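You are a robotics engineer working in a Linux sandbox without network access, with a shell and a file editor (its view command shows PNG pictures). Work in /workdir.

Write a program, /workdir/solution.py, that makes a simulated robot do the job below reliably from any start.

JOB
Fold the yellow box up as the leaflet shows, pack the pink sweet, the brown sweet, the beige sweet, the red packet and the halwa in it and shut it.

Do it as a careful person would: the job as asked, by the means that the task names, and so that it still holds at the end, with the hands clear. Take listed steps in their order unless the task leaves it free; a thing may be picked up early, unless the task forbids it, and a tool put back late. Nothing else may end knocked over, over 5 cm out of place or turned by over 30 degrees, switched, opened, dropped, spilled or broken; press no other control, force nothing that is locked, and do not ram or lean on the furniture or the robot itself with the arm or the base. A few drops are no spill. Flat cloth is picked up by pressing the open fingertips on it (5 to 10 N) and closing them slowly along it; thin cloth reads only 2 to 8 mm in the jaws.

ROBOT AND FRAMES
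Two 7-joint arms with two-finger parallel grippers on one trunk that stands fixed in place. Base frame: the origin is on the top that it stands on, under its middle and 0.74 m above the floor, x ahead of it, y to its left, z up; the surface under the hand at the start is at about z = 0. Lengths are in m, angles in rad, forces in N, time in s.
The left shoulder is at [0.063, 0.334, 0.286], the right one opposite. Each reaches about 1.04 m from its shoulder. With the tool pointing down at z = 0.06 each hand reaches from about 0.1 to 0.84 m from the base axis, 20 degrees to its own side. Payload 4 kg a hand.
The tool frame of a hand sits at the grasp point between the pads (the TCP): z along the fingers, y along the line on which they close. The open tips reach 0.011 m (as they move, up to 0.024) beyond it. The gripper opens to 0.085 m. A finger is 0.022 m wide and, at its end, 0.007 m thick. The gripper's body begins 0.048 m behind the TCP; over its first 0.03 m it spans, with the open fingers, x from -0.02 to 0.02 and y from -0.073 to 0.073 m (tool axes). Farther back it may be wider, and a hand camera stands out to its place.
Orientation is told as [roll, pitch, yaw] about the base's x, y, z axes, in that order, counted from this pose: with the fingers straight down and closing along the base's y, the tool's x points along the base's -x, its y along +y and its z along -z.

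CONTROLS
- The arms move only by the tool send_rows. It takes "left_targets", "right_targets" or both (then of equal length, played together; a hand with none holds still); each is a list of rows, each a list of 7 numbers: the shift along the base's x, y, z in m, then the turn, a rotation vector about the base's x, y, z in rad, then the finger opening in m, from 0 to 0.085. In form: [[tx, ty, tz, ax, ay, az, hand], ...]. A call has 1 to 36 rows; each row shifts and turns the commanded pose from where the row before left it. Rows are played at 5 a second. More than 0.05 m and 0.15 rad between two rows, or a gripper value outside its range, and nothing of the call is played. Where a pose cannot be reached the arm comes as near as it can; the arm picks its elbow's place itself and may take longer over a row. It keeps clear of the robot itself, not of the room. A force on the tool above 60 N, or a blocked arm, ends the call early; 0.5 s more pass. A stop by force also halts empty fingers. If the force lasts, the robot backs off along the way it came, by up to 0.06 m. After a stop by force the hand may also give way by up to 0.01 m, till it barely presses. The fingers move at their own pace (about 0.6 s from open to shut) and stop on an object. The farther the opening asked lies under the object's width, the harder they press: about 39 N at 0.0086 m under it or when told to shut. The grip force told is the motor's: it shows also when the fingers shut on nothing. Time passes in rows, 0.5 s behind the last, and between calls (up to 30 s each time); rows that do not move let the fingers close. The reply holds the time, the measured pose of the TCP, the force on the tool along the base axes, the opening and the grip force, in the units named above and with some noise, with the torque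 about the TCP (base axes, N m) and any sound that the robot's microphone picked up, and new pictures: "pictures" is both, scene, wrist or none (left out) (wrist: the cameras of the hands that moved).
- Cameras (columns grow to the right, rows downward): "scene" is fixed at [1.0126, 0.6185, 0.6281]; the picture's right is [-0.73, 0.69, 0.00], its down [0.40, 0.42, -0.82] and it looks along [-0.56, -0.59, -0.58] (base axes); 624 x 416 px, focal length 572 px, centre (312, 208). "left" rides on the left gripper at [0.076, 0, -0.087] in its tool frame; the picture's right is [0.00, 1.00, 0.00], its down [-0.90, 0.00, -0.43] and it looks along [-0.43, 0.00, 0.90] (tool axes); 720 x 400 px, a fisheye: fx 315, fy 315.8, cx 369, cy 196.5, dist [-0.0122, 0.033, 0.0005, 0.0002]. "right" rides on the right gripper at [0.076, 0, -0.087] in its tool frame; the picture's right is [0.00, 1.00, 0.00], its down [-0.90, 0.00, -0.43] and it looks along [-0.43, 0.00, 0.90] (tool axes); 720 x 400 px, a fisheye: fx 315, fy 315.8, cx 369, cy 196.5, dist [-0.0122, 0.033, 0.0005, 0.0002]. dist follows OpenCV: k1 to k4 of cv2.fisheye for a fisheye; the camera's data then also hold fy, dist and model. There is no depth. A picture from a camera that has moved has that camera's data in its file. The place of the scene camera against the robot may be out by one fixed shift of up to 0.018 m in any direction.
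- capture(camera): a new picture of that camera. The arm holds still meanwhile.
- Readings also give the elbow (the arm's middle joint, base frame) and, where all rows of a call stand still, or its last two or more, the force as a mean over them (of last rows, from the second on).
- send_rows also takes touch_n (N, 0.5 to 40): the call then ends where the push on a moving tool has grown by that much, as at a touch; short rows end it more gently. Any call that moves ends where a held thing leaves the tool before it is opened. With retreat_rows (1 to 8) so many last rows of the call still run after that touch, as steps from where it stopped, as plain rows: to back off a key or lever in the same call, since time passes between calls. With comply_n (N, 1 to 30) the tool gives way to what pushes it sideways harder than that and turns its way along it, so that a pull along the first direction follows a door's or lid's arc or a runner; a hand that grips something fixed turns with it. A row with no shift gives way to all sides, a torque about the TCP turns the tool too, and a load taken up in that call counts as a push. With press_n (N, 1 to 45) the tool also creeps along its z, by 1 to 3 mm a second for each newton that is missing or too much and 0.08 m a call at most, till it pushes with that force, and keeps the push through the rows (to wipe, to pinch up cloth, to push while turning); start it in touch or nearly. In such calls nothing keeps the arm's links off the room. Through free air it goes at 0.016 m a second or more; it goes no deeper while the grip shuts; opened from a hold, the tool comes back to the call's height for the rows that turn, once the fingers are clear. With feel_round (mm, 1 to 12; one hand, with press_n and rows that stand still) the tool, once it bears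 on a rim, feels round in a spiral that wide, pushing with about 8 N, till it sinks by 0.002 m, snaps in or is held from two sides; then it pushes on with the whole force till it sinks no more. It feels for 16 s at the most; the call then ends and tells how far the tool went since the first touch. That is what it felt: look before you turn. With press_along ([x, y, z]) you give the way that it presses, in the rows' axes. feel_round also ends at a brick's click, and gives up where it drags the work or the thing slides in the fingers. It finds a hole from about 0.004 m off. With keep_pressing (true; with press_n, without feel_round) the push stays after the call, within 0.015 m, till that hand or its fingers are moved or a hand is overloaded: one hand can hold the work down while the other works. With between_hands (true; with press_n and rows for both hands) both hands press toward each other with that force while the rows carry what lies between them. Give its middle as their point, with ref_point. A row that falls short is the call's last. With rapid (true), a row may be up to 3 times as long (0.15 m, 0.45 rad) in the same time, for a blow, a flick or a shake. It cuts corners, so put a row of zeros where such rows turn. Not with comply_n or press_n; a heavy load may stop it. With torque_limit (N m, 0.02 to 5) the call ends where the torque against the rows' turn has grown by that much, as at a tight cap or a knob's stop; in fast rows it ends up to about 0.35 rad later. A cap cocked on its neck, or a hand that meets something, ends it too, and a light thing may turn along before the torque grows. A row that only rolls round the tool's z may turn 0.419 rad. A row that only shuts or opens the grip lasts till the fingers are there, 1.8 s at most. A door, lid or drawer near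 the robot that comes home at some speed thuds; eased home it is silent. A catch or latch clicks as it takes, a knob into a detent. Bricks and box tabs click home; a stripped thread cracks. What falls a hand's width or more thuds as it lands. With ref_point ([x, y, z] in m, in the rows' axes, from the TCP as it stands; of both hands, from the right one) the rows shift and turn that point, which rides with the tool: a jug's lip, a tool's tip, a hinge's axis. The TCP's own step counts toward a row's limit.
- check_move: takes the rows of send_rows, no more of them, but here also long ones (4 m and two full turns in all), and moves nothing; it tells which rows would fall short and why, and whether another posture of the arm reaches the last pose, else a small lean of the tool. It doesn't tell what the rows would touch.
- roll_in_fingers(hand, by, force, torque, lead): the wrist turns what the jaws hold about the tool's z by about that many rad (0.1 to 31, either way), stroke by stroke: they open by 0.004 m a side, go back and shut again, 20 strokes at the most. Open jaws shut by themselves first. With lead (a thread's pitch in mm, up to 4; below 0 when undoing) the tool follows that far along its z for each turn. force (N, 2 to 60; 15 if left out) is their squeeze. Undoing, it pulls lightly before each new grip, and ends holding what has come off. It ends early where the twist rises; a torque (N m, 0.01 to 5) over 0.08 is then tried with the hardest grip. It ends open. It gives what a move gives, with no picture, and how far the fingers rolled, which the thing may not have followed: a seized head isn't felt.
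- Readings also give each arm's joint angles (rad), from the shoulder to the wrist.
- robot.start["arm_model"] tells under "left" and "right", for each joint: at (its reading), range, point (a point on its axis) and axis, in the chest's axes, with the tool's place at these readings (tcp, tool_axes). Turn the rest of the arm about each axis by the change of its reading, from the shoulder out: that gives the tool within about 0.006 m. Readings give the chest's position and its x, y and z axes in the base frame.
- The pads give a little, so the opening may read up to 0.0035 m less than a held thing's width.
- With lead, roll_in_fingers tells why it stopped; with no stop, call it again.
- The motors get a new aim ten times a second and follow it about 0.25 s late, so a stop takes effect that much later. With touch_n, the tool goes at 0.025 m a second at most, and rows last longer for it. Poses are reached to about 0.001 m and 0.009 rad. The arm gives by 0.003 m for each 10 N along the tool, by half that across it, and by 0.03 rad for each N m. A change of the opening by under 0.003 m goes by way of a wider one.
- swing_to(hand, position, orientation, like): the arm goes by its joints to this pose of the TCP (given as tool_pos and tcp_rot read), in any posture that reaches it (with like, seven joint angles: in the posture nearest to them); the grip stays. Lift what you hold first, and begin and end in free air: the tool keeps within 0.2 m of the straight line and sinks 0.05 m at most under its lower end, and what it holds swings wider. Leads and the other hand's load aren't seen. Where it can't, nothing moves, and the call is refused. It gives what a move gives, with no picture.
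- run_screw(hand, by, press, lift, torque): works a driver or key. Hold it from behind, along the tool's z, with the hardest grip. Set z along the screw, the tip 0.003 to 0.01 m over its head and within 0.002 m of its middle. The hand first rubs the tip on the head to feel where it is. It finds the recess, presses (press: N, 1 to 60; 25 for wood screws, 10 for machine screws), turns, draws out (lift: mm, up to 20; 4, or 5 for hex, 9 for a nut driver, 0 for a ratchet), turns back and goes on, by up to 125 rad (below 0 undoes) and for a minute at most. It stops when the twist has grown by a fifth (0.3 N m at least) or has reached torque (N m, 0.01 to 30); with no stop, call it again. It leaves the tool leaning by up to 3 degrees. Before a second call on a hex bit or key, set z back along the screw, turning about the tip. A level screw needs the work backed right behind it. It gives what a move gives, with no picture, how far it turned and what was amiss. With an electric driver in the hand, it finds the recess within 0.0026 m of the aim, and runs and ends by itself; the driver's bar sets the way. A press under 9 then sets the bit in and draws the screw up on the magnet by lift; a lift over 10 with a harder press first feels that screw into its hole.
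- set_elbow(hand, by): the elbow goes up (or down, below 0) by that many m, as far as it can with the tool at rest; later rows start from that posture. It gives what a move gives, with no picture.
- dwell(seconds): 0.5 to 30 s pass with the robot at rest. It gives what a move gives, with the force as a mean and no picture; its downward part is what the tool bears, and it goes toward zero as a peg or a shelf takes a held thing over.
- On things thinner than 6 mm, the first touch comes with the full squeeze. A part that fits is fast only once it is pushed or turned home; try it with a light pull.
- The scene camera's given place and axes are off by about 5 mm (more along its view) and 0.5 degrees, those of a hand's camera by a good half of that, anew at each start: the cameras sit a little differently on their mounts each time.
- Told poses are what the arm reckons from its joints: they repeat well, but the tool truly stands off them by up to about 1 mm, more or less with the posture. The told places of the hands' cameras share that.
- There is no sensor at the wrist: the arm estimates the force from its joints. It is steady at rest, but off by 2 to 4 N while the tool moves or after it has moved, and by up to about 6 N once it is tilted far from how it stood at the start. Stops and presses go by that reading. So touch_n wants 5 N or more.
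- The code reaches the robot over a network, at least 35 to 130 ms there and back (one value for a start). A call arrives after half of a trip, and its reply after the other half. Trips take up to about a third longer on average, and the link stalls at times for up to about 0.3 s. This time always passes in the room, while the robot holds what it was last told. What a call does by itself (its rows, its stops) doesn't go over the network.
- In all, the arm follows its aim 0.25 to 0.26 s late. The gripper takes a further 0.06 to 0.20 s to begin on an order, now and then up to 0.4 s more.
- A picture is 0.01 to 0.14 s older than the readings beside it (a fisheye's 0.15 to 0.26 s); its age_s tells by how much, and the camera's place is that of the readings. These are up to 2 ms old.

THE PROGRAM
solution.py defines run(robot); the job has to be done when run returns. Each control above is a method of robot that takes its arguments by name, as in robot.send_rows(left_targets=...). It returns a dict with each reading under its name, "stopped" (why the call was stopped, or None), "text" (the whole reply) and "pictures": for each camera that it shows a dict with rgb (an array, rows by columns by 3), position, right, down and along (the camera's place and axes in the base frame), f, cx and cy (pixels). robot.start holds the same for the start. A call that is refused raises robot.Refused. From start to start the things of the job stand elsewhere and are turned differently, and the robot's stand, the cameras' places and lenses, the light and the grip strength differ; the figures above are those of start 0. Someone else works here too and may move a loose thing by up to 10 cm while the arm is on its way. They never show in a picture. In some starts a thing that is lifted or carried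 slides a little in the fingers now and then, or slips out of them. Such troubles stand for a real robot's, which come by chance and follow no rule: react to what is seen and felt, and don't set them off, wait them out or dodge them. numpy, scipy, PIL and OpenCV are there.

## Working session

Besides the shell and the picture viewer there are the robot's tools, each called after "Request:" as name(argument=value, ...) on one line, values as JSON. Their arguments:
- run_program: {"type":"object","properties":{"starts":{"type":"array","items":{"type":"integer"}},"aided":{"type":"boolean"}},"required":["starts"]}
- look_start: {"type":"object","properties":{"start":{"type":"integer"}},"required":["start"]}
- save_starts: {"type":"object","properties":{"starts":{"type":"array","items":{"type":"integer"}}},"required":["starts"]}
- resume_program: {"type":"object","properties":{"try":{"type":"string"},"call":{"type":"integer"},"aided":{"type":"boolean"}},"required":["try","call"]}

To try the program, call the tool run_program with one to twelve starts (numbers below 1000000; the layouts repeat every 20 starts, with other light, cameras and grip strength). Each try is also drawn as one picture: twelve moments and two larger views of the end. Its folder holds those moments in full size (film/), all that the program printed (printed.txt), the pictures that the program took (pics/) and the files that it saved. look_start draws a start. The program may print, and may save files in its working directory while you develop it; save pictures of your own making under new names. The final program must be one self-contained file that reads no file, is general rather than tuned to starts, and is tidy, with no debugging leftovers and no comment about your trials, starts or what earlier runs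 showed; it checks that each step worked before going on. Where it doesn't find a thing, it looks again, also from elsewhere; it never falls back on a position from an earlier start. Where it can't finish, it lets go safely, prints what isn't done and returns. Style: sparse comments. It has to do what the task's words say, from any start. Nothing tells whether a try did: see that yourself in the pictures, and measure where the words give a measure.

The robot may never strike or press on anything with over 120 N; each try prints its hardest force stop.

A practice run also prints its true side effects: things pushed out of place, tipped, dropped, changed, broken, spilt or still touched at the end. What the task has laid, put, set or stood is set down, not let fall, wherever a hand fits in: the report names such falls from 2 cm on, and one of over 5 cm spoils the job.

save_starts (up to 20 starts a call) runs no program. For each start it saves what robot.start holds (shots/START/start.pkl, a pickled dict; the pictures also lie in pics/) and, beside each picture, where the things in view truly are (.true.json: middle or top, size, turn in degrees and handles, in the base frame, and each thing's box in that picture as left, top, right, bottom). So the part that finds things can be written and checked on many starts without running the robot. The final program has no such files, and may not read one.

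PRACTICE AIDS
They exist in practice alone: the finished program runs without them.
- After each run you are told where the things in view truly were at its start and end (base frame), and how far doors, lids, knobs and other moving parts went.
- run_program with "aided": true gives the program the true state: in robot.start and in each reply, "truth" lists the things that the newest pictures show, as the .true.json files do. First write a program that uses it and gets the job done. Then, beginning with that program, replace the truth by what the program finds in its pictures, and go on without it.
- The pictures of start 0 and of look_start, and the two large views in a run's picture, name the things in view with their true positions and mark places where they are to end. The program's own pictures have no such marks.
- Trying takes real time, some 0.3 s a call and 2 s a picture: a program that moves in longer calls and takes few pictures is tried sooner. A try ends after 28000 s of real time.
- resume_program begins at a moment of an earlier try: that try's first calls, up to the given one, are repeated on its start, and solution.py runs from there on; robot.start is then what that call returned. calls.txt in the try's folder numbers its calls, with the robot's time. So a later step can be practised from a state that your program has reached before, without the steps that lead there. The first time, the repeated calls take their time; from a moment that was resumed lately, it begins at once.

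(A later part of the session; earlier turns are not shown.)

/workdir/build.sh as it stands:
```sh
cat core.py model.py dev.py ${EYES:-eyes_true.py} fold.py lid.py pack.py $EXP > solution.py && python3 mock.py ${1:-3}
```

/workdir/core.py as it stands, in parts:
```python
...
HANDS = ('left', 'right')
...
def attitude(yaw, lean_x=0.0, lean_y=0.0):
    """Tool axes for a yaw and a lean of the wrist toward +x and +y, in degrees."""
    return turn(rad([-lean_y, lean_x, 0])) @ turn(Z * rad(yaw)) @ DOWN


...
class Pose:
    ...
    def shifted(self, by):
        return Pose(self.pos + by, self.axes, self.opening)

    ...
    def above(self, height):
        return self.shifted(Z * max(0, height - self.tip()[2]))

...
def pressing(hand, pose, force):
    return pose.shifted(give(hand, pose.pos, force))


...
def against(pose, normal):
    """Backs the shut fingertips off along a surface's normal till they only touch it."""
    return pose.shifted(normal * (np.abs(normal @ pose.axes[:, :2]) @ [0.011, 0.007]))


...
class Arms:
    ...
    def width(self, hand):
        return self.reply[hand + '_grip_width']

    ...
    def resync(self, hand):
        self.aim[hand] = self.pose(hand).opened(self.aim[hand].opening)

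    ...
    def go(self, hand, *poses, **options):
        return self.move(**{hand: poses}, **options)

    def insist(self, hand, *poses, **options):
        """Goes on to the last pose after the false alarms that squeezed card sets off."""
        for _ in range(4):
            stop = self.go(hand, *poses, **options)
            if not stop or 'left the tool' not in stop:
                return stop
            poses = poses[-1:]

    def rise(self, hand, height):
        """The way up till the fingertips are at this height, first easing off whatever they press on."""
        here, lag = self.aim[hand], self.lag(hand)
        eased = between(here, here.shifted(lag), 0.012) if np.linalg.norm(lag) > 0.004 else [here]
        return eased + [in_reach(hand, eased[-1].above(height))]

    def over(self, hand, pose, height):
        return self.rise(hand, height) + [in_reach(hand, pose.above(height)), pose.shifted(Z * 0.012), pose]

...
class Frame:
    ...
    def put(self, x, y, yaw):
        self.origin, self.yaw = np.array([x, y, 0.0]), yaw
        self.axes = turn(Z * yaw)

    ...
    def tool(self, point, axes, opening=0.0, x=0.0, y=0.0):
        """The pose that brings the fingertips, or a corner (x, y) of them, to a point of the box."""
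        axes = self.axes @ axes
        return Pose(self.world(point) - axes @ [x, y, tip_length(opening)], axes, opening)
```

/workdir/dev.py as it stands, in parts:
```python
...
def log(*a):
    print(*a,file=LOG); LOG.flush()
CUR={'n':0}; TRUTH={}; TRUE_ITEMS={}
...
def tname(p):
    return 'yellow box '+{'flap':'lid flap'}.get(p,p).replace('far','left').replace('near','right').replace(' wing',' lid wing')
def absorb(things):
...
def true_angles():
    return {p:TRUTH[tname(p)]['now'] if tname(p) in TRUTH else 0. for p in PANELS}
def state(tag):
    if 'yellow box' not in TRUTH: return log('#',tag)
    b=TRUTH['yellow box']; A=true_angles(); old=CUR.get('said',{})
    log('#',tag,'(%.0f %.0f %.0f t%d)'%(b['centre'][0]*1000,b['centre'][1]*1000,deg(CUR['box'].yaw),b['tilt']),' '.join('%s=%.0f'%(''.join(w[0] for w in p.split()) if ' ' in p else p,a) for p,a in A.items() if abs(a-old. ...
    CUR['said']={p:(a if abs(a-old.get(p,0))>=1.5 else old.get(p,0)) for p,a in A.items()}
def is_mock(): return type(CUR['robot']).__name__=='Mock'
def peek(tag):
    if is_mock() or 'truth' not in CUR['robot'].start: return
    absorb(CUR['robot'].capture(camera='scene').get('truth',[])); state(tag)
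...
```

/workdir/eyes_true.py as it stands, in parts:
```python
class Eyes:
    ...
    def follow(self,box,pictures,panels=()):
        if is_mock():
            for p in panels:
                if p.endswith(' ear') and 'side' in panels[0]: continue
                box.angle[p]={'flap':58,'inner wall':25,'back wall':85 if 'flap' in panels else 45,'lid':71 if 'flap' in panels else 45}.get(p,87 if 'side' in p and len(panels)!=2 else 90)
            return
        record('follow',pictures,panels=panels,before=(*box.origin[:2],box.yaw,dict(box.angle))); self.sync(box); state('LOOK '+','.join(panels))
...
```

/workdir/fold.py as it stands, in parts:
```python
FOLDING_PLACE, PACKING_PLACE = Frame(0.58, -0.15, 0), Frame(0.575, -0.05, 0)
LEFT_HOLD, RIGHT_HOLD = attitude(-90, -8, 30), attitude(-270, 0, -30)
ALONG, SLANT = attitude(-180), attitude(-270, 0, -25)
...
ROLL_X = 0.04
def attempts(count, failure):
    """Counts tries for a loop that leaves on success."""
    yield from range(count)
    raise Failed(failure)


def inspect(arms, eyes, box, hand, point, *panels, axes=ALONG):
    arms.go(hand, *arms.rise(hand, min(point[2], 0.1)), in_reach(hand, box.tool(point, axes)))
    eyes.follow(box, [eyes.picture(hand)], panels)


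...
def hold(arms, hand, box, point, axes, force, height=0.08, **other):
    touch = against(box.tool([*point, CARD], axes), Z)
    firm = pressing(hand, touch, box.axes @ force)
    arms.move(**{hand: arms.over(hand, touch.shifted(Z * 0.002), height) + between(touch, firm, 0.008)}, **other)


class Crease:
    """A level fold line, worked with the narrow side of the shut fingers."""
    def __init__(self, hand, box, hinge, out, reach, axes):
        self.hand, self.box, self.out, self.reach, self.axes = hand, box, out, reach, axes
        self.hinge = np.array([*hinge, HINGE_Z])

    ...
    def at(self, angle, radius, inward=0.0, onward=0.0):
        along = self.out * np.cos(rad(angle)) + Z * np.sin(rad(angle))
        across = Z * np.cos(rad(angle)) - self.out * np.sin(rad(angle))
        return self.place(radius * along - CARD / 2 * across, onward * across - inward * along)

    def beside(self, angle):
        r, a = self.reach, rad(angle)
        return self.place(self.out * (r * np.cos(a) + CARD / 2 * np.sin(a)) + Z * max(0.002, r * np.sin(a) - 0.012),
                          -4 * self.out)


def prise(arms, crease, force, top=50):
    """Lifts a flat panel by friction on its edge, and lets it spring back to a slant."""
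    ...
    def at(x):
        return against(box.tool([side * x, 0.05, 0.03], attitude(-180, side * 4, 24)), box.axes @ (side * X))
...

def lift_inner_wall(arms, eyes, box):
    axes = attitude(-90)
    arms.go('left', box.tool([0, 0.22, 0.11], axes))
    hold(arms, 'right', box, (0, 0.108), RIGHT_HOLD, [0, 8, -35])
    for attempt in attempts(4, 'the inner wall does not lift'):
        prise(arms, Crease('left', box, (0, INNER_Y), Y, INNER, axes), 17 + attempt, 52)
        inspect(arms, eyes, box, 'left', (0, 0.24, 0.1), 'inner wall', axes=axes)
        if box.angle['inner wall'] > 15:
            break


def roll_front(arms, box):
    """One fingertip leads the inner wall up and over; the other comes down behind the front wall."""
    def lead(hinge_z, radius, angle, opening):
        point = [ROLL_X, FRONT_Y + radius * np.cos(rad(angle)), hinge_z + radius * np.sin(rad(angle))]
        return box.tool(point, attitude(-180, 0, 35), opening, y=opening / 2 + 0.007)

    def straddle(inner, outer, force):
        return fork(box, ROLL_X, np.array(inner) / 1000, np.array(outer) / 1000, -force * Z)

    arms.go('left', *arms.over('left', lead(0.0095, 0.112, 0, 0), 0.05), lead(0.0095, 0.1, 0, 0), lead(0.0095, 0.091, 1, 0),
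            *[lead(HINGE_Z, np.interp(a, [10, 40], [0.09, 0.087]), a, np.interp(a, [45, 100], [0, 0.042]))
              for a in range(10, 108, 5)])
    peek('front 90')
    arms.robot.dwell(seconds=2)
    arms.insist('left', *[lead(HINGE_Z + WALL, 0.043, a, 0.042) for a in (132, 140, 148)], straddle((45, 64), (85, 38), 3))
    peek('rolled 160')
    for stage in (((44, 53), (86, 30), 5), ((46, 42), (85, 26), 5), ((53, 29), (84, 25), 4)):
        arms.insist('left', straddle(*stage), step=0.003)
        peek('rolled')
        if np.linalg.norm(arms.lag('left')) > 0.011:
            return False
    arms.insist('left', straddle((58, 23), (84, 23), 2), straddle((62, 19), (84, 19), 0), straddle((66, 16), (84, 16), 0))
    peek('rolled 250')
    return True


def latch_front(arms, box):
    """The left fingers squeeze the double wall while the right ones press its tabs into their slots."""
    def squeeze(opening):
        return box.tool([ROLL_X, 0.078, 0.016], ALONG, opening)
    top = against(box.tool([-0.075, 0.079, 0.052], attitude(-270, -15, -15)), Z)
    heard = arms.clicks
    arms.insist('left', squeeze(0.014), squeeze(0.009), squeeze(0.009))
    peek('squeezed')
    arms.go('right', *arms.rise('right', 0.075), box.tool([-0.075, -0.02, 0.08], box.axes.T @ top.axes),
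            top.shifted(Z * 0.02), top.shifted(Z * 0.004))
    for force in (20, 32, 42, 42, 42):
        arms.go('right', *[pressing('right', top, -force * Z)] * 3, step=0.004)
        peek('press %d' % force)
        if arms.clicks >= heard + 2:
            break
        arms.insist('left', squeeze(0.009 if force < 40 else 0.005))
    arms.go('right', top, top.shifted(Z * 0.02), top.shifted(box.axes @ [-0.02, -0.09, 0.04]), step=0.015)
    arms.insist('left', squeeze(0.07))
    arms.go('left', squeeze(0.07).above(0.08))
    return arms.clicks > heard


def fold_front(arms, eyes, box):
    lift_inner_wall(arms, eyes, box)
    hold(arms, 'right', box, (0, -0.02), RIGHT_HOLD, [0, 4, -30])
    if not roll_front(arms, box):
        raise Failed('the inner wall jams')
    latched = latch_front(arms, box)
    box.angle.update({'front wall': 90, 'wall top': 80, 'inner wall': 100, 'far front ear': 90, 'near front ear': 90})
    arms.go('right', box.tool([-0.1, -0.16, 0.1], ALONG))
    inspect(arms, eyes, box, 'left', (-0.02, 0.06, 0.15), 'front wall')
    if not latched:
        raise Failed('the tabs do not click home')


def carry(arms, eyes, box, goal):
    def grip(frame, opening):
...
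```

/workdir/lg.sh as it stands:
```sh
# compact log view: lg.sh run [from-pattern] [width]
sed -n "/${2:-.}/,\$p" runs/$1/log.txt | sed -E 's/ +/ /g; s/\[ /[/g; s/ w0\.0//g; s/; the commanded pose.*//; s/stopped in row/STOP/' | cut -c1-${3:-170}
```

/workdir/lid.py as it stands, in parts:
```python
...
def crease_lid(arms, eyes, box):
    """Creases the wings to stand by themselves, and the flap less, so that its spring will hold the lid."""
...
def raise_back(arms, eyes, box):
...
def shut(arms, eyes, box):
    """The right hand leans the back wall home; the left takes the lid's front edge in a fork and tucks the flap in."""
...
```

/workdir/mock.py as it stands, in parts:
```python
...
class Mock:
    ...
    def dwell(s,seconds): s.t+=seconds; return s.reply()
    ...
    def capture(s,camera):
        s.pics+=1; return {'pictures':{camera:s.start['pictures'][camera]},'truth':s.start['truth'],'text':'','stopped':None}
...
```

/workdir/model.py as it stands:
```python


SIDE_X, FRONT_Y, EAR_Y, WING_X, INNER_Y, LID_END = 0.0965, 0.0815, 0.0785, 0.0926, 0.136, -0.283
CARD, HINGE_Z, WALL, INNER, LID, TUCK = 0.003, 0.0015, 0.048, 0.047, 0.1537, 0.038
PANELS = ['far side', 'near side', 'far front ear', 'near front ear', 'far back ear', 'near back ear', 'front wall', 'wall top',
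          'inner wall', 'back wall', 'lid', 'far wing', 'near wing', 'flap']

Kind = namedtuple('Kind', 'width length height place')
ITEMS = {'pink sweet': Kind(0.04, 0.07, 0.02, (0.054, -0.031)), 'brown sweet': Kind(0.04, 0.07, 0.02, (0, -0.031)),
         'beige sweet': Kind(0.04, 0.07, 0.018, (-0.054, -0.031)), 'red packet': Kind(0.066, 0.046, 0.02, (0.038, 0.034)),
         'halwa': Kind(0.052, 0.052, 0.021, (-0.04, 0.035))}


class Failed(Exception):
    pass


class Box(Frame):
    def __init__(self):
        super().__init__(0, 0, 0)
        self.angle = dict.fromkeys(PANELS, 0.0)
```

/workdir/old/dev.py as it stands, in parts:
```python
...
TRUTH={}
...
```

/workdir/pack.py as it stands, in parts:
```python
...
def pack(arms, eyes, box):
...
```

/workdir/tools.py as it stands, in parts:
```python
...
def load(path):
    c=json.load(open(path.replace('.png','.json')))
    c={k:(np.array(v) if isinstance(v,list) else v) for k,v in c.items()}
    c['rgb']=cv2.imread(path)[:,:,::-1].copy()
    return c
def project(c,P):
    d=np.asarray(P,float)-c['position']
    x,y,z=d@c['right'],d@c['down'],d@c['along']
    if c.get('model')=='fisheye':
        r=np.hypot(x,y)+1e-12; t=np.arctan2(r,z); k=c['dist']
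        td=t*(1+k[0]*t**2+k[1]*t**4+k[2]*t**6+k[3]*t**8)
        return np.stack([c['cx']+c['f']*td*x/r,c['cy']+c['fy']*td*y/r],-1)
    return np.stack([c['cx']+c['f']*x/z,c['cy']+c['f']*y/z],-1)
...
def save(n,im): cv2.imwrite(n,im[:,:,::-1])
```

```bash
cd /workdir
python3 - <<'E'
s=open('fold.py').read()
a=s.index('def lift_inner_wall'); b=s.index('def roll_front')
s=s[:a]+'''def crease_inner_wall(arms, eyes, box):
    """With the narrow wall top pinned down, all the bend goes into the inner wall's own crease."""
    crease = Crease('left', box, (0.053, INNER_Y), Y, INNER + TAB, attitude(-90, 0, 4))
    arms.go('left', box.tool([0.06, 0.24, 0.11], crease.axes))
    hold(arms, 'right', box, (-0.06, INNER_Y - 0.0125), attitude(-270, -16, -1), [0, 6, -35])
    peek('pinned')
    for attempt in attempts(4, 'the inner wall does not lift'):
        if box.angle['inner wall'] < 12:
            prise(arms, crease, 18 + attempt)
            peek('prised')
        else:
            arms.go('left', *arms.over('left', crease.at(4, crease.reach + 0.008), 0.08))
        arms.go('left', *[crease.beside(a) for a in range(2, 83, 5)])
        arms.robot.dwell(seconds=5)
        peek('over')
        arms.go('left', *[crease.beside(a) for a in (65, 50, 35)], crease.at(20, crease.reach + 0.02))
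        inspect(arms, eyes, box, 'left', (0.05, 0.24, 0.1), 'inner wall', axes=crease.axes)
        if box.angle['inner wall'] > 30:
            break


'''+s[b:]
s=s.replace("    lift_inner_wall(arms","    crease_inner_wall(arms")
a=s.index("    arms.go('left', *arms.over('left', lead(0.0095"); b=s.index("    peek('front 90')")
s=s[:a]+'''    arms.go('left', *arms.over('left', lead(0.0095, 0.112, 0, 0), 0.07), lead(0.0095, 0.095, 0, 0),
            *[lead(HINGE_Z, np.interp(a, [8, 25], [0.083, 0.077]), a, np.interp(a, [45, 100], [0, 0.042])) for a in range(8, 114, 5)])
'''+s[b:]
s=s.replace("*[lead(HINGE_Z + WALL, 0.043, a, 0.042) for a in (132, 140, 148)]","lead(HINGE_Z + WALL, 0.04, 148, 0.042)")
a=s.index('def latch_front'); b=s.index('def fold_front')
s=s[:a]+'''def latch_front(arms, box):
    """The left fingers keep the double wall together while the right ones press its tabs into their slots."""
    def squeeze(opening):
        return box.tool([ROLL_X, 0.078, 0.016], ALONG, opening)

    def press(hand, top, forces):
        for force in forces:
            if arms.clicks < heard + 2:
                arms.insist(hand, *[pressing(hand, top, box.axes @ [0, -0.1 * force, -force])] * 4, step=0.004)
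                peek('press %d' % force)

    axes = attitude(-270, -15, -15)
    right_top = against(box.tool([-0.075, 0.079, 0.052], axes), Z)
    left_top = box.tool([0.055, 0.077, 0.052], attitude(-90, 0, 0))
    heard = arms.clicks
    arms.insist('left', squeeze(0.014), squeeze(0.007), squeeze(0.007))
    peek('squeezed')
    arms.go('right', *arms.rise('right', 0.075), box.tool([-0.075, -0.02, 0.08], axes),
            right_top.shifted(Z * 0.02), right_top.shifted(Z * 0.004))
    press('right', right_top, [20])
    arms.insist('left', squeeze(0.0105))
    press('right', right_top, [32, 42])
    arms.insist('left', squeeze(0.05))
    arms.go('left', squeeze(0.05).above(0.075))
    peek('left off')
    if arms.clicks < heard + 2:
        left_top = box.tool([0.05, 0.077, 0.052], ALONG)
        arms.go('left', left_top.shifted(Z * 0.02), left_top.shifted(Z * 0.02), left_top.shifted(Z * 0.004))
        press('right', right_top, [35])
        press('left', left_top, [15, 28, 40])
        arms.go('left', *arms.rise('left', 0.08))
    arms.go('right', right_top, right_top.shifted(Z * 0.02), right_top.shifted(box.axes @ [-0.02, -0.09, 0.04]), step=0.015)
    return arms.clicks > heard


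'''+s[b:]
s=s.replace("    left_top = box.tool([0.055, 0.077, 0.052], attitude(-90, 0, 0))\n","")
open('fold.py','w').write(s)
s=open('model.py').read()
s=s.replace("CARD, HINGE_Z, WALL, INNER, LID, TUCK = 0.003, 0.0015, 0.048, 0.047, 0.1537, 0.038","CARD, HINGE_Z, WALL, INNER, TAB, LID, TUCK = 0.003, 0.0015, 0.048, 0.047, 0.003, 0.1537, 0.038")
open('model.py','w').write(s)
s=open('eyes_true.py').read()
s=s.replace("'inner wall':25","'inner wall':40")
open('eyes_true.py','w').write(s)
E
cat >> dev.py <<'E'
def resume(robot,angles={},lift=True):
    arms,eyes,box=Arms(robot),Eyes.__new__(Eyes),Box()
    robot.start.setdefault('truth',[]); eyes.__init__(robot)
    for p,a in angles.items(): TRUTH.setdefault(tname(p),{'now':a})
    if not is_mock():
        for c in ('scene','left','right'): absorb(robot.capture(camera=c).get('truth',[]))
    for h in HANDS:
        if arms.width(h)<0.004: arms.aim[h].opening=0
        if lift and arms.force(h)[2]>8:
            arms.go(h,arms.aim[h].shifted(Z*0.03),arms.aim[h].shifted(Z*0.06)); arms.resync(h)
    b=CUR['box']; box.put(*b.origin[:2],b.yaw); box.angle.update(true_angles()); state('resumed')
    return arms,eyes,box
E
cat > exp.py <<'E'
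def run(robot):
    arms,eyes,box=resume(robot,{p:85 for p in PANELS[:6]})
    if is_mock(): box.put(0.58,-0.15,0); arms.aim['right']=box.tool([0,-0.03,0.06],RIGHT_HOLD)
    try:
        fold_front(arms, eyes, box)
        carry(arms, eyes, box, PACKING_PLACE)
        crease_lid(arms, eyes, box)
        raise_back(arms, eyes, box)
        pack(arms, eyes, box)
        shut(arms, eyes, box)
    except Failed as failure:
        log('FAILED', failure)
E
sh build.sh 11 2>&1 | tail;  EXP=exp.py sh build.sh 11 | head -1; awk '$2>158 && $2<168' runs/030_start11/calls.txt
```

```text
ok: t=457 calls=165 pics=45
call 22 fold_over gap 12 link link [ 0.609 -0.109  0.005] [ 0.506 -0.157  0.037]
ok: t=387 calls=131 pics=34
59 158.2 s send_rows
60 160.0 s send_rows
61 160.1 s capture
62 163.5 s send_rows
63 167.1 s send_rows
```

Request:
resume_program(try="030_start11", call=61, aided=true)

```text
start 11: the program ran to its end; ended at 292 s after 76 calls; force stops 0; side effects: none; picture: runs/031_start11/film.png
truly, at the start (base frame, m): yellow box middle [0.6, 0.009, 0.002], turned 149.0 degrees; sweet middle [0.296, 0.451, 0.014], turned -13.0 degrees; yellow box inside top [0.599, 0.007, 0.003], turned 149.0 degrees; sweet middle [0.389, 0.429, 0.014], turned -13.0 degrees; sweet middle [0.481, 0.408, 0.013], turned -13.0 degrees; red packet middle [0.416, 0.339, 0.014], turned -13.0 degrees; halwa middle [0.318, 0.361, 0.015], turned -103.0 degrees; sweet box leaflet middle [0.263, -0.007, 0.133], turned 78.0 degrees; sweet tray middle [0.376, 0.389, 0.005], turned -103.0 degrees; yellow box right back ear middle [0.442, -0.018, 0.002], turned to 0.0 degrees (shut 90.0, open 0.0); yellow box right side middle [0.497, 0.072, 0.002], turned to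 0.0 degrees (shut 90.0, open 0.0); yellow box right lid wing middle [0.396, -0.112, 0.002], turned to 0.0 degrees (shut 90.0, open 0.0); yellow box right front ear middle [0.553, 0.163, 0.002], turned to -0.0 degrees (shut 90.0, open 0.0); yellow box back wall middle [0.545, -0.082, 0.002], turned to -0.0 degrees (shut 90.0, open 0.0); yellow box lid middle [0.492, -0.167, 0.002], turned to 0.0 degrees (shut 90.0, open 0.0); yellow box front wall middle [0.655, 0.099, 0.002], turned to -0.0 degrees (shut 90.0, open 0.0)
truly, at the end (base frame, m): yellow box middle [0.564, -0.163, 0.002], turned 176.0 degrees; sweet middle [0.296, 0.451, 0.014], turned -13.0 degrees; yellow box inside top [0.564, -0.164, 0.003], turned 176.0 degrees; sweet middle [0.389, 0.429, 0.014], turned -13.0 degrees; sweet middle [0.481, 0.408, 0.013], turned -13.0 degrees; red packet middle [0.416, 0.339, 0.014], turned -13.0 degrees; halwa middle [0.318, 0.361, 0.015], turned -103.0 degrees; yellow box inner wall middle [0.57, -0.075, 0.053], turned to 70.5 degrees (shut 90.0, open 0.0); yellow box right back ear middle [0.488, -0.239, 0.026], turned to 82.9 degrees (shut 90.0, open 0.0); yellow box right lid wing middle [0.439, -0.364, 0.002], turned to 0.6 degrees (shut 90.0, open 0.0); yellow box wall top middle [0.572, -0.052, 0.043], turned to 39.6 degrees (shut 90.0, open 0.0); yellow box right front ear middle [0.502, -0.078, 0.026], turned to 86.1 degrees (shut 90.0, open 0.0); yellow box front wall middle [0.571, -0.067, 0.021], turned to 52.1 degrees (shut 90.0, open 0.0); yellow box back wall middle [0.557, -0.268, 0.002], turned to -0.0 degrees (shut 90.0, open 0.0); yellow box lid middle [0.55, -0.369, 0.002], turned to 0.0 degrees (shut 90.0, open 0.0); yellow box left front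 ear middle [0.638, -0.088, 0.026], turned to 86.1 degrees (shut 90.0, open 0.0)
truly, parts that move: yellow box right back ear turns from 90 (shut) to 0 (open) degrees: 0 at the start, -68 to 144.7 on the way, 82.9 at the end; yellow box right side turns from 90 (shut) to 0 (open) degrees: 0 at the start, 0 to 157.5 on the way, 88.3 at the end; yellow box right lid wing turns from 90 (shut) to 0 (open) degrees: 0 at the start, 0 to 0.8 on the way, 0.6 at the end; yellow box right front ear turns from 90 (shut) to 0 (open) degrees: -0 at the start, -68 to 141.5 on the way, 86.1 at the end; yellow box back wall turns from 90 (shut) to 0 (open) degrees: -0 at the start, -0.1 to 0.2 on the way, -0 at the end; yellow box lid turns from 90 (shut) to 0 (open) degrees: 0 at the start, -0.2 to 0.1 on the way, 0 at the end; yellow box front wall turns from 90 (shut) to 0 (open) degrees: -0 at the start, -0.3 to 90.9 on the way, 52.1 at the end; yellow box left lid wing turns from 90 (shut) to 0 (open) degrees: 0 at the start, 0 to 1 on the way, 1 at the end
```

```bash
cd /workdir; sh lg.sh 031_start11 . 135 | sed -E 's/(roll|latch)_front //' | awk '/carry/{f=1} !f || /^#|STOP|FAIL|grip|click|thud/'
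```

```text
 161.5 resume r[-7 -33 49] e20 F[-1 2 -2] 
# resumed (575 -151 0 t0) fs=92 ns=92 ffe=83 nfe=81 fbe=82 nbe=83
 164.7 crease_inner_wall l[60 241 109] e2 F[-2 -1 0] 
 168.0 hold r[-61 124 3] e21 F[-2 -6 35] 
# pinned (573 -152 0 t0) 
 171.5 prise l[58 194 1] e12 F[2 13 2] 
 174.9 prise l[51 170 32] e1 F[-1 -1 -3] 
 176.3 prise l[56 207 3] e1 F[-1 0 0] 
# prised (569 -155 -1 t0) 
 180.4 crease_inner_wall l[56 158 39] e1 F[0 -1 -1] 
# over (569 -155 -1 t0) 
 187.5 crease_inner_wall l[55 218 23] e1 F[0 0 0] 
 189.1 inspect l[52 245 100] e0 F[-1 -2 -1] 
# LOOK inner wall (569 -155 -1 t0) 
 192.6 prise l[56 193 1] e13 F[2 13 2] 
 196.0 prise l[54 178 33] e12 F[4 10 1] 
 197.2 prise l[53 206 3] e1 F[-1 0 0] 
# prised (564 -158 -3 t0) iw=11
 201.3 crease_inner_wall l[52 157 38] e0 F[-1 0 -1] 
# over (564 -158 -3 t0) iw=13
 208.6 crease_inner_wall l[51 219 23] e1 F[0 -1 -1] 
 210.0 inspect l[47 245 100] e1 F[0 -3 -1] 
# LOOK inner wall (564 -158 -3 t0) 
 212.9 crease_inner_wall l[54 205 4] e1 F[-1 0 1] 
 216.9 crease_inner_wall l[54 156 40] e5 F[0 6 1] 
# over (564 -158 -4 t0) wt=7 iw=74
 224.2 crease_inner_wall l[50 214 24] e1 F[0 -1 -3] 
 226.3 inspect l[47 240 100] e1 F[0 1 0] 
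# LOOK inner wall (564 -158 -4 t0) wt=1 iw=41
 230.1 hold r[-1 -19 8] e20 F[-4 -3 33] 
 237.9 l[41 104 66] e2 F[-1 3 2] w33.6 
 240.1 l[41 74 60] e4 F[-1 1 5] w41.9 
# front 90 (564 -158 -4 t0) fs=87 ns=86 ffe=89 nfe=89 fw=82 wt=7 iw=67
 244.7 l[41 68 53] e5 F[-2 5 6] w49.9 
# rolled 160 (564 -158 -4 t0) ffe=90 nfe=90 fw=91 wt=10
 246.2 l[41 69 43] e6 F[-1 6 6] w51.5 
# rolled (564 -158 -4 t0) wt=14 iw=87
 247.5 l[41 72 37] e8 F[-4 9 8] w47.7 
# rolled (564 -158 -4 t0) ffe=98 nfe=96 wt=19 iw=102
 248.9 l[42 79 29] e11 F[-3 15 7] w40.8 
# rolled (564 -158 -4 t0) ffe=91 nfe=91 wt=44 iw=113
 250.2 l[42 79 28] e11 F[-4 10 15] w37.1 
# rolled 250 (564 -158 -4 t0) ns=87 wt=51
 256.3 l[43 81 24] e7 F[-3 5 11] w34.7 
# squeezed (564 -158 -4 t0) wt=57 iw=119
 259.3 r[-75 79 60] e1 F[0 1 -1] 
 261.5 press r[-76 77 55] e12 F[0 3 19] 
# press 20 (564 -162 -4 t0) wt=69 iw=107
 267.6 l[42 80 23] e7 F[0 -1 6] w34.7 
 269.4 press r[-76 81 54] e20 F[-2 3 34] 
# press 32 (564 -162 -4 t0) 
 271.1 press r[-76 81 54] e25 F[-3 3 42] 
# press 42 (564 -162 -4 t0) 
 272.6 l[40 82 16] e1 F[-1 0 -2] w50.9 
 273.6 l[40 83 75] e1 F[-1 -1 -2] w50.4 
# left off (564 -162 -4 t0) 
 275.4 l[50 81 56] e1 F[2 0 -2] 
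 276.8 press r[-76 81 54] e23 F[-2 3 38] 
# press 35 (564 -162 -4 t0) 
 279.0 press l[49 82 51] e10 F[0 2 11] 
# press 15 (564 -163 -4 t0) 
 280.9 press l[50 82 51] e18 F[0 3 19] 
# press 28 (564 -163 -4 t0) 
 282.8 press l[49 82 51] e26 F[2 3 29] 
# press 40 (564 -163 -4 t0) 
 284.4 l[50 83 80] e1 F[0 0 -1] 
 287.3 r[-95 -6 97] e1 F[-1 0 -2] 
 290.5 fold_front r[-100 -155 101] e1 F[-1 0 -1] 
 292.1 inspect l[-20 65 150] e0 F[0 -1 -1] 
# LOOK front wall (564 -163 -4 t0) ffe=86 nfe=86 fw=52 wt=40 iw=70
FAILED the tabs do not click home
```

```bash
cd /workdir; awk '$2>239 && $2<258 && /capture/' runs/031_start11/calls.txt; ls runs/031_start11/pics/*.png | sed -n '14,26p' | tr '\n' ' '; python3 - <<'E'
import tools,glob,cv2,numpy as np
fs=sorted(glob.glob('runs/031_start11/pics/*_scene.png'))
print(len(fs))
ims=[]
for f in fs[7:15]:
    c=tools.load(f); u,v=tools.project(c,[0.61,-0.085,0.06]).astype(int)
    ims.append(cv2.resize(c['rgb'][v-45:v+35,u-45:u+35],None,fx=4,fy=4,interpolation=cv2.INTER_CUBIC)); print(f[-13:],end=' ')
tools.save('v/a.png',np.vstack([np.hstack(ims[:4]),np.hstack(ims[4:8])]))
E
```

```text
99 240.2 s capture
102 244.8 s capture
104 246.3 s capture
106 247.6 s capture
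108 248.9 s capture
110 250.3 s capture
112 256.4 s capture
runs/031_start11/pics/125_scene.png runs/031_start11/pics/128_scene.png runs/031_start11/pics/130_scene.png runs/031_start11/pics/132_scene.png runs/031_start11/pics/134_scene.png runs/031_start11/pics/136_scene.png runs/031_start11/pics/138_scene.png runs/031_start11/pics/141_scene.png runs/031_start11/pics/144_scene.png runs/031_start11/pics/146_scene.png runs/031_start11/pics/149_scene.png runs/031_start11/pics/152_scene.png runs/031_start11/pics/154_scene.png 22
125_scene.png 128_scene.png 130_scene.png 132_scene.png 134_scene.png 136_scene.png 138_scene.png 141_scene.png 
```

View /workdir/v/a.png

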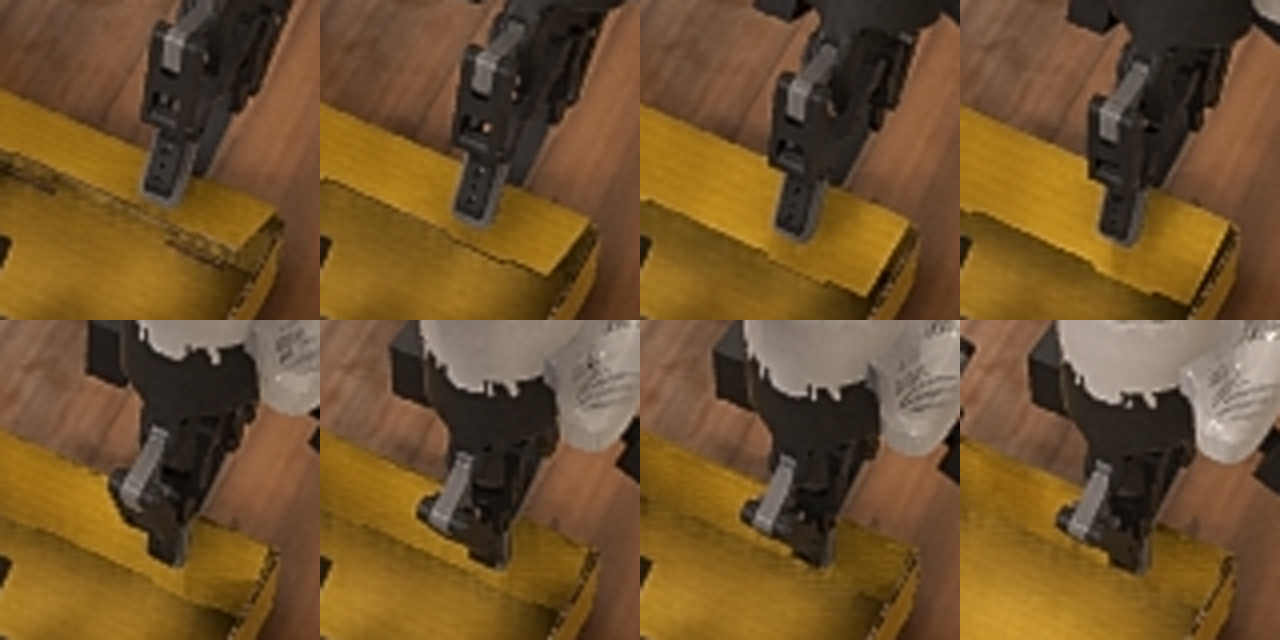

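```bash
cd /workdir && ls && cat build.sh lg.sh && wc -l *.py && cat core.py
```

```text
build.sh
core.py
dev.py
exp.py
exp_007.py
exp_008.py
exp_013.py
eyes_true.py
fitc.py
fold.py
lg.sh
lib0.py
lid.py
mock.py
model.py
old
pack.py
pics
runs
shape.py
sheet.py
shots
solution.py
start0
tools.py
v
cat core.py model.py dev.py ${EYES:-eyes_true.py} fold.py lid.py pack.py $EXP > solution.py && python3 mock.py ${1:-3}
# compact log view: lg.sh run [from-pattern] [width]
sed -n "/${2:-.}/,\$p" runs/$1/log.txt | sed -E 's/ +/ /g; s/\[ /[/g; s/ w0\.0//g; s/; the commanded pose.*//; s/stopped in row/STOP/' | cut -c1-${3:-170}
  204 core.py
   61 dev.py
   12 exp.py
   79 exp_007.py
   30 exp_008.py
   30 exp_013.py
   26 eyes_true.py
   24 fitc.py
  286 fold.py
   59 lib0.py
  134 lid.py
   44 mock.py
   21 model.py
   72 pack.py
   29 shape.py
   10 sheet.py
  816 solution.py
   28 tools.py
 1965 total
from collections import namedtuple

import cv2
import numpy as np
from scipy.spatial.transform import Rotation

rad, deg = np.radians, np.degrees
X, Y, Z = np.eye(3)
DOWN = np.diag([-1.0, 1.0, -1.0])
HANDS = ('left', 'right')
TIP = 0.0238
YAW_MID = rad(-145)
SHOULDER = {'left': np.array([0.063, 0.334, 0.286]), 'right': np.array([0.063, -0.334, 0.286])}
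WRIST_TO_TIP, REACH = 0.333, 0.69
COMPLIANCE = np.array([[0.69, 0, 0.25], [0, 0.95, 0], [0.25, 0, 0.67]]) / 1000


def turn(vec):
    return Rotation.from_rotvec(vec).as_matrix()


def rotvec(matrix):
    return Rotation.from_matrix(matrix).as_rotvec()


def wrap(angle, mid=0.0):
    return (angle - mid + np.pi) % (2 * np.pi) - np.pi + mid


def unit(v):
    return np.asarray(v, float) / np.linalg.norm(v)


def attitude(yaw, lean_x=0.0, lean_y=0.0):
    """Tool axes for a yaw and a lean of the wrist toward +x and +y, in degrees."""
    return turn(rad([-lean_y, lean_x, 0])) @ turn(Z * rad(yaw)) @ DOWN


def split(axes):
    """Tilt (a rotation vector) and yaw of the tool, the yaw within the wrist's range."""
    side = np.cross(-Z, axes[:, 2])
    tilt = side / max(np.linalg.norm(side), 1e-9) * np.arccos(np.clip(-axes[2, 2], -1, 1))
    flat = turn(-tilt) @ axes
    return tilt, wrap(np.arctan2(-flat[0, 1], flat[1, 1]), YAW_MID)


def tip_length(opening):
    return np.interp(opening, [0, 0.02, 0.04, 0.06, 0.085], [TIP, 0.0234, 0.0216, 0.0182, 0.011])


class Pose:
    def __init__(self, pos, axes, opening):
        self.pos, self.axes, self.opening = np.array(pos, float), axes, float(opening)

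    def shifted(self, by):
        return Pose(self.pos + by, self.axes, self.opening)

    def opened(self, opening):
        return Pose(self.pos, self.axes, opening)

    def above(self, height):
        return self.shifted(Z * max(0, height - self.tip()[2]))

    def tip(self, x=0.0, y=0.0):
        return self.pos + self.axes @ [x, y, tip_length(self.opening)]


def give(hand, pos, force):
    """How far beyond a contact the arm must aim to press on it with this force."""
    out = unit((pos - SHOULDER[hand]) * [1, 1, 0])
    basis = np.array([out, np.cross(Z, out), Z])
    beyond = basis.T @ COMPLIANCE @ basis @ force
    return beyond * min(1, 0.029 / (np.linalg.norm(beyond) + 1e-9))


def pressing(hand, pose, force):
    return pose.shifted(give(hand, pose.pos, force))


def in_reach(hand, pose):
    """Leans the tool about its tip toward the shoulder where the arm would be too stretched."""
    tip, axes = pose.tip(), pose.axes
    for _ in range(3):
        home = SHOULDER[hand] - (tip - WRIST_TO_TIP * axes[:, 2])
        excess = max(np.linalg.norm(home) - REACH, 0)
        axes = turn(unit(np.cross(-axes[:, 2], home)) * excess / WRIST_TO_TIP) @ axes
    return Pose(tip - axes[:, 2] * tip_length(pose.opening), axes, pose.opening)


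def against(pose, normal):
    """Backs the shut fingertips off along a surface's normal till they only touch it."""
    return pose.shifted(normal * (np.abs(normal @ pose.axes[:, :2]) @ [0.011, 0.007]))


def between(a, b, step=0.04, swing=0.13):
    (tilt_a, yaw_a), (tilt_b, yaw_b) = split(a.axes), split(b.axes)
    angle = np.hypot(np.linalg.norm(tilt_b - tilt_a), yaw_b - yaw_a)
    n = int(max(1, np.ceil(np.linalg.norm(b.pos - a.pos) / step), np.ceil(angle / swing)))
    while True:
        poses = [Pose(a.pos + t * (b.pos - a.pos),
                      turn(tilt_a + t * (tilt_b - tilt_a)) @ turn(Z * (yaw_a + t * (yaw_b - yaw_a))) @ DOWN,
                      a.opening + t * (b.opening - a.opening)) for t in np.arange(1, n + 1) / n]
        if all(np.linalg.norm(rotvec(q.axes @ p.axes.T)) < 0.148 for p, q in zip([a] + poses, poses)):
            return poses
        n += 1


class Arms:
    def __init__(self, robot):
        self.robot, self.reply, self.aim, self.clicks = robot, robot.start, {}, 0
        for hand in HANDS:
            self.aim[hand] = self.pose(hand)

    def pose(self, hand):
        axes = Rotation.from_euler('xyz', self.reply[hand + '_tcp_rot']).as_matrix() @ DOWN
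        return Pose(self.reply[hand + '_tool_pos'], axes, np.clip(self.width(hand), 0, 0.085))

    def width(self, hand):
        return self.reply[hand + '_grip_width']

    def force(self, hand):
        return np.array(self.reply[hand + '_force'])

    def resync(self, hand):
        self.aim[hand] = self.pose(hand).opened(self.aim[hand].opening)

    def path(self, hand, poses, step=0.04):
        rows, last = [], self.aim[hand]
        for pose in poses:
            rows += between(last, pose, step)
            last = pose
        return rows

    def move(self, step=0.04, left=None, right=None, **options):
        """Takes each hand through its poses; gives the reason if the motion was stopped."""
        paths = {h: self.path(h, p, step) for h, p in zip(HANDS, (left, right)) if p}
        count = max(map(len, paths.values()))
        for first in range(0, count, 36):
            targets = {}
            for hand, poses in paths.items():
                rows = targets[hand + '_targets'] = []
                for i in range(first, min(count, first + 36)):
                    a, b = self.aim[hand], poses[min(i, len(poses) - 1)]
                    rows.append([*map(float, b.pos - a.pos), *map(float, rotvec(b.axes @ a.axes.T)), b.opening])
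                    self.aim[hand] = b
            self.reply = self.robot.send_rows(**targets, **options)
            self.clicks += self.reply['text'].count('click')
            trace(self, paths, options)
            if self.reply['stopped']:
                for hand in HANDS:
                    if hand in paths or np.linalg.norm(self.force(hand)) < 700 * np.linalg.norm(self.lag(hand)):
                        self.resync(hand)
                return self.reply['stopped']

    def go(self, hand, *poses, **options):
        return self.move(**{hand: poses}, **options)

    def insist(self, hand, *poses, **options):
        """Goes on to the last pose after the false alarms that squeezed card sets off."""
        for _ in range(4):
            stop = self.go(hand, *poses, **options)
            if not stop or 'left the tool' not in stop:
                return stop
            poses = poses[-1:]

    def rise(self, hand, height):
        """The way up till the fingertips are at this height, first easing off whatever they press on."""
        here, lag = self.aim[hand], self.lag(hand)
        eased = between(here, here.shifted(lag), 0.012) if np.linalg.norm(lag) > 0.004 else [here]
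        return eased + [in_reach(hand, eased[-1].above(height))]

    def over(self, hand, pose, height):
        return self.rise(hand, height) + [in_reach(hand, pose.above(height)), pose.shifted(Z * 0.012), pose]

    def lag(self, hand):
        return self.pose(hand).pos - self.aim[hand].pos

    def swing(self, hand, pose, like):
        angles = Rotation.from_matrix(pose.axes @ DOWN).as_euler('xyz')
        self.reply = self.robot.swing_to(hand=hand, position=list(map(float, pose.pos)),
                                         orientation=list(map(float, angles)), like=like)
        self.resync(hand)


class Frame:
    """Where the box is: x toward the far side, y toward the front wall, origin under the floor's middle."""

    def __init__(self, x, y, yaw):
        self.put(x, y, yaw)

    def put(self, x, y, yaw):
        self.origin, self.yaw = np.array([x, y, 0.0]), yaw
        self.axes = turn(Z * yaw)

    def world(self, point):
        return self.origin + np.asarray(point, float) @ self.axes.T

    def local(self, point):
        return (np.asarray(point, float) - self.origin) @ self.axes

    def tool(self, point, axes, opening=0.0, x=0.0, y=0.0):
        """The pose that brings the fingertips, or a corner (x, y) of them, to a point of the box."""
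        axes = self.axes @ axes
        return Pose(self.world(point) - axes @ [x, y, tip_length(opening)], axes, opening)
```

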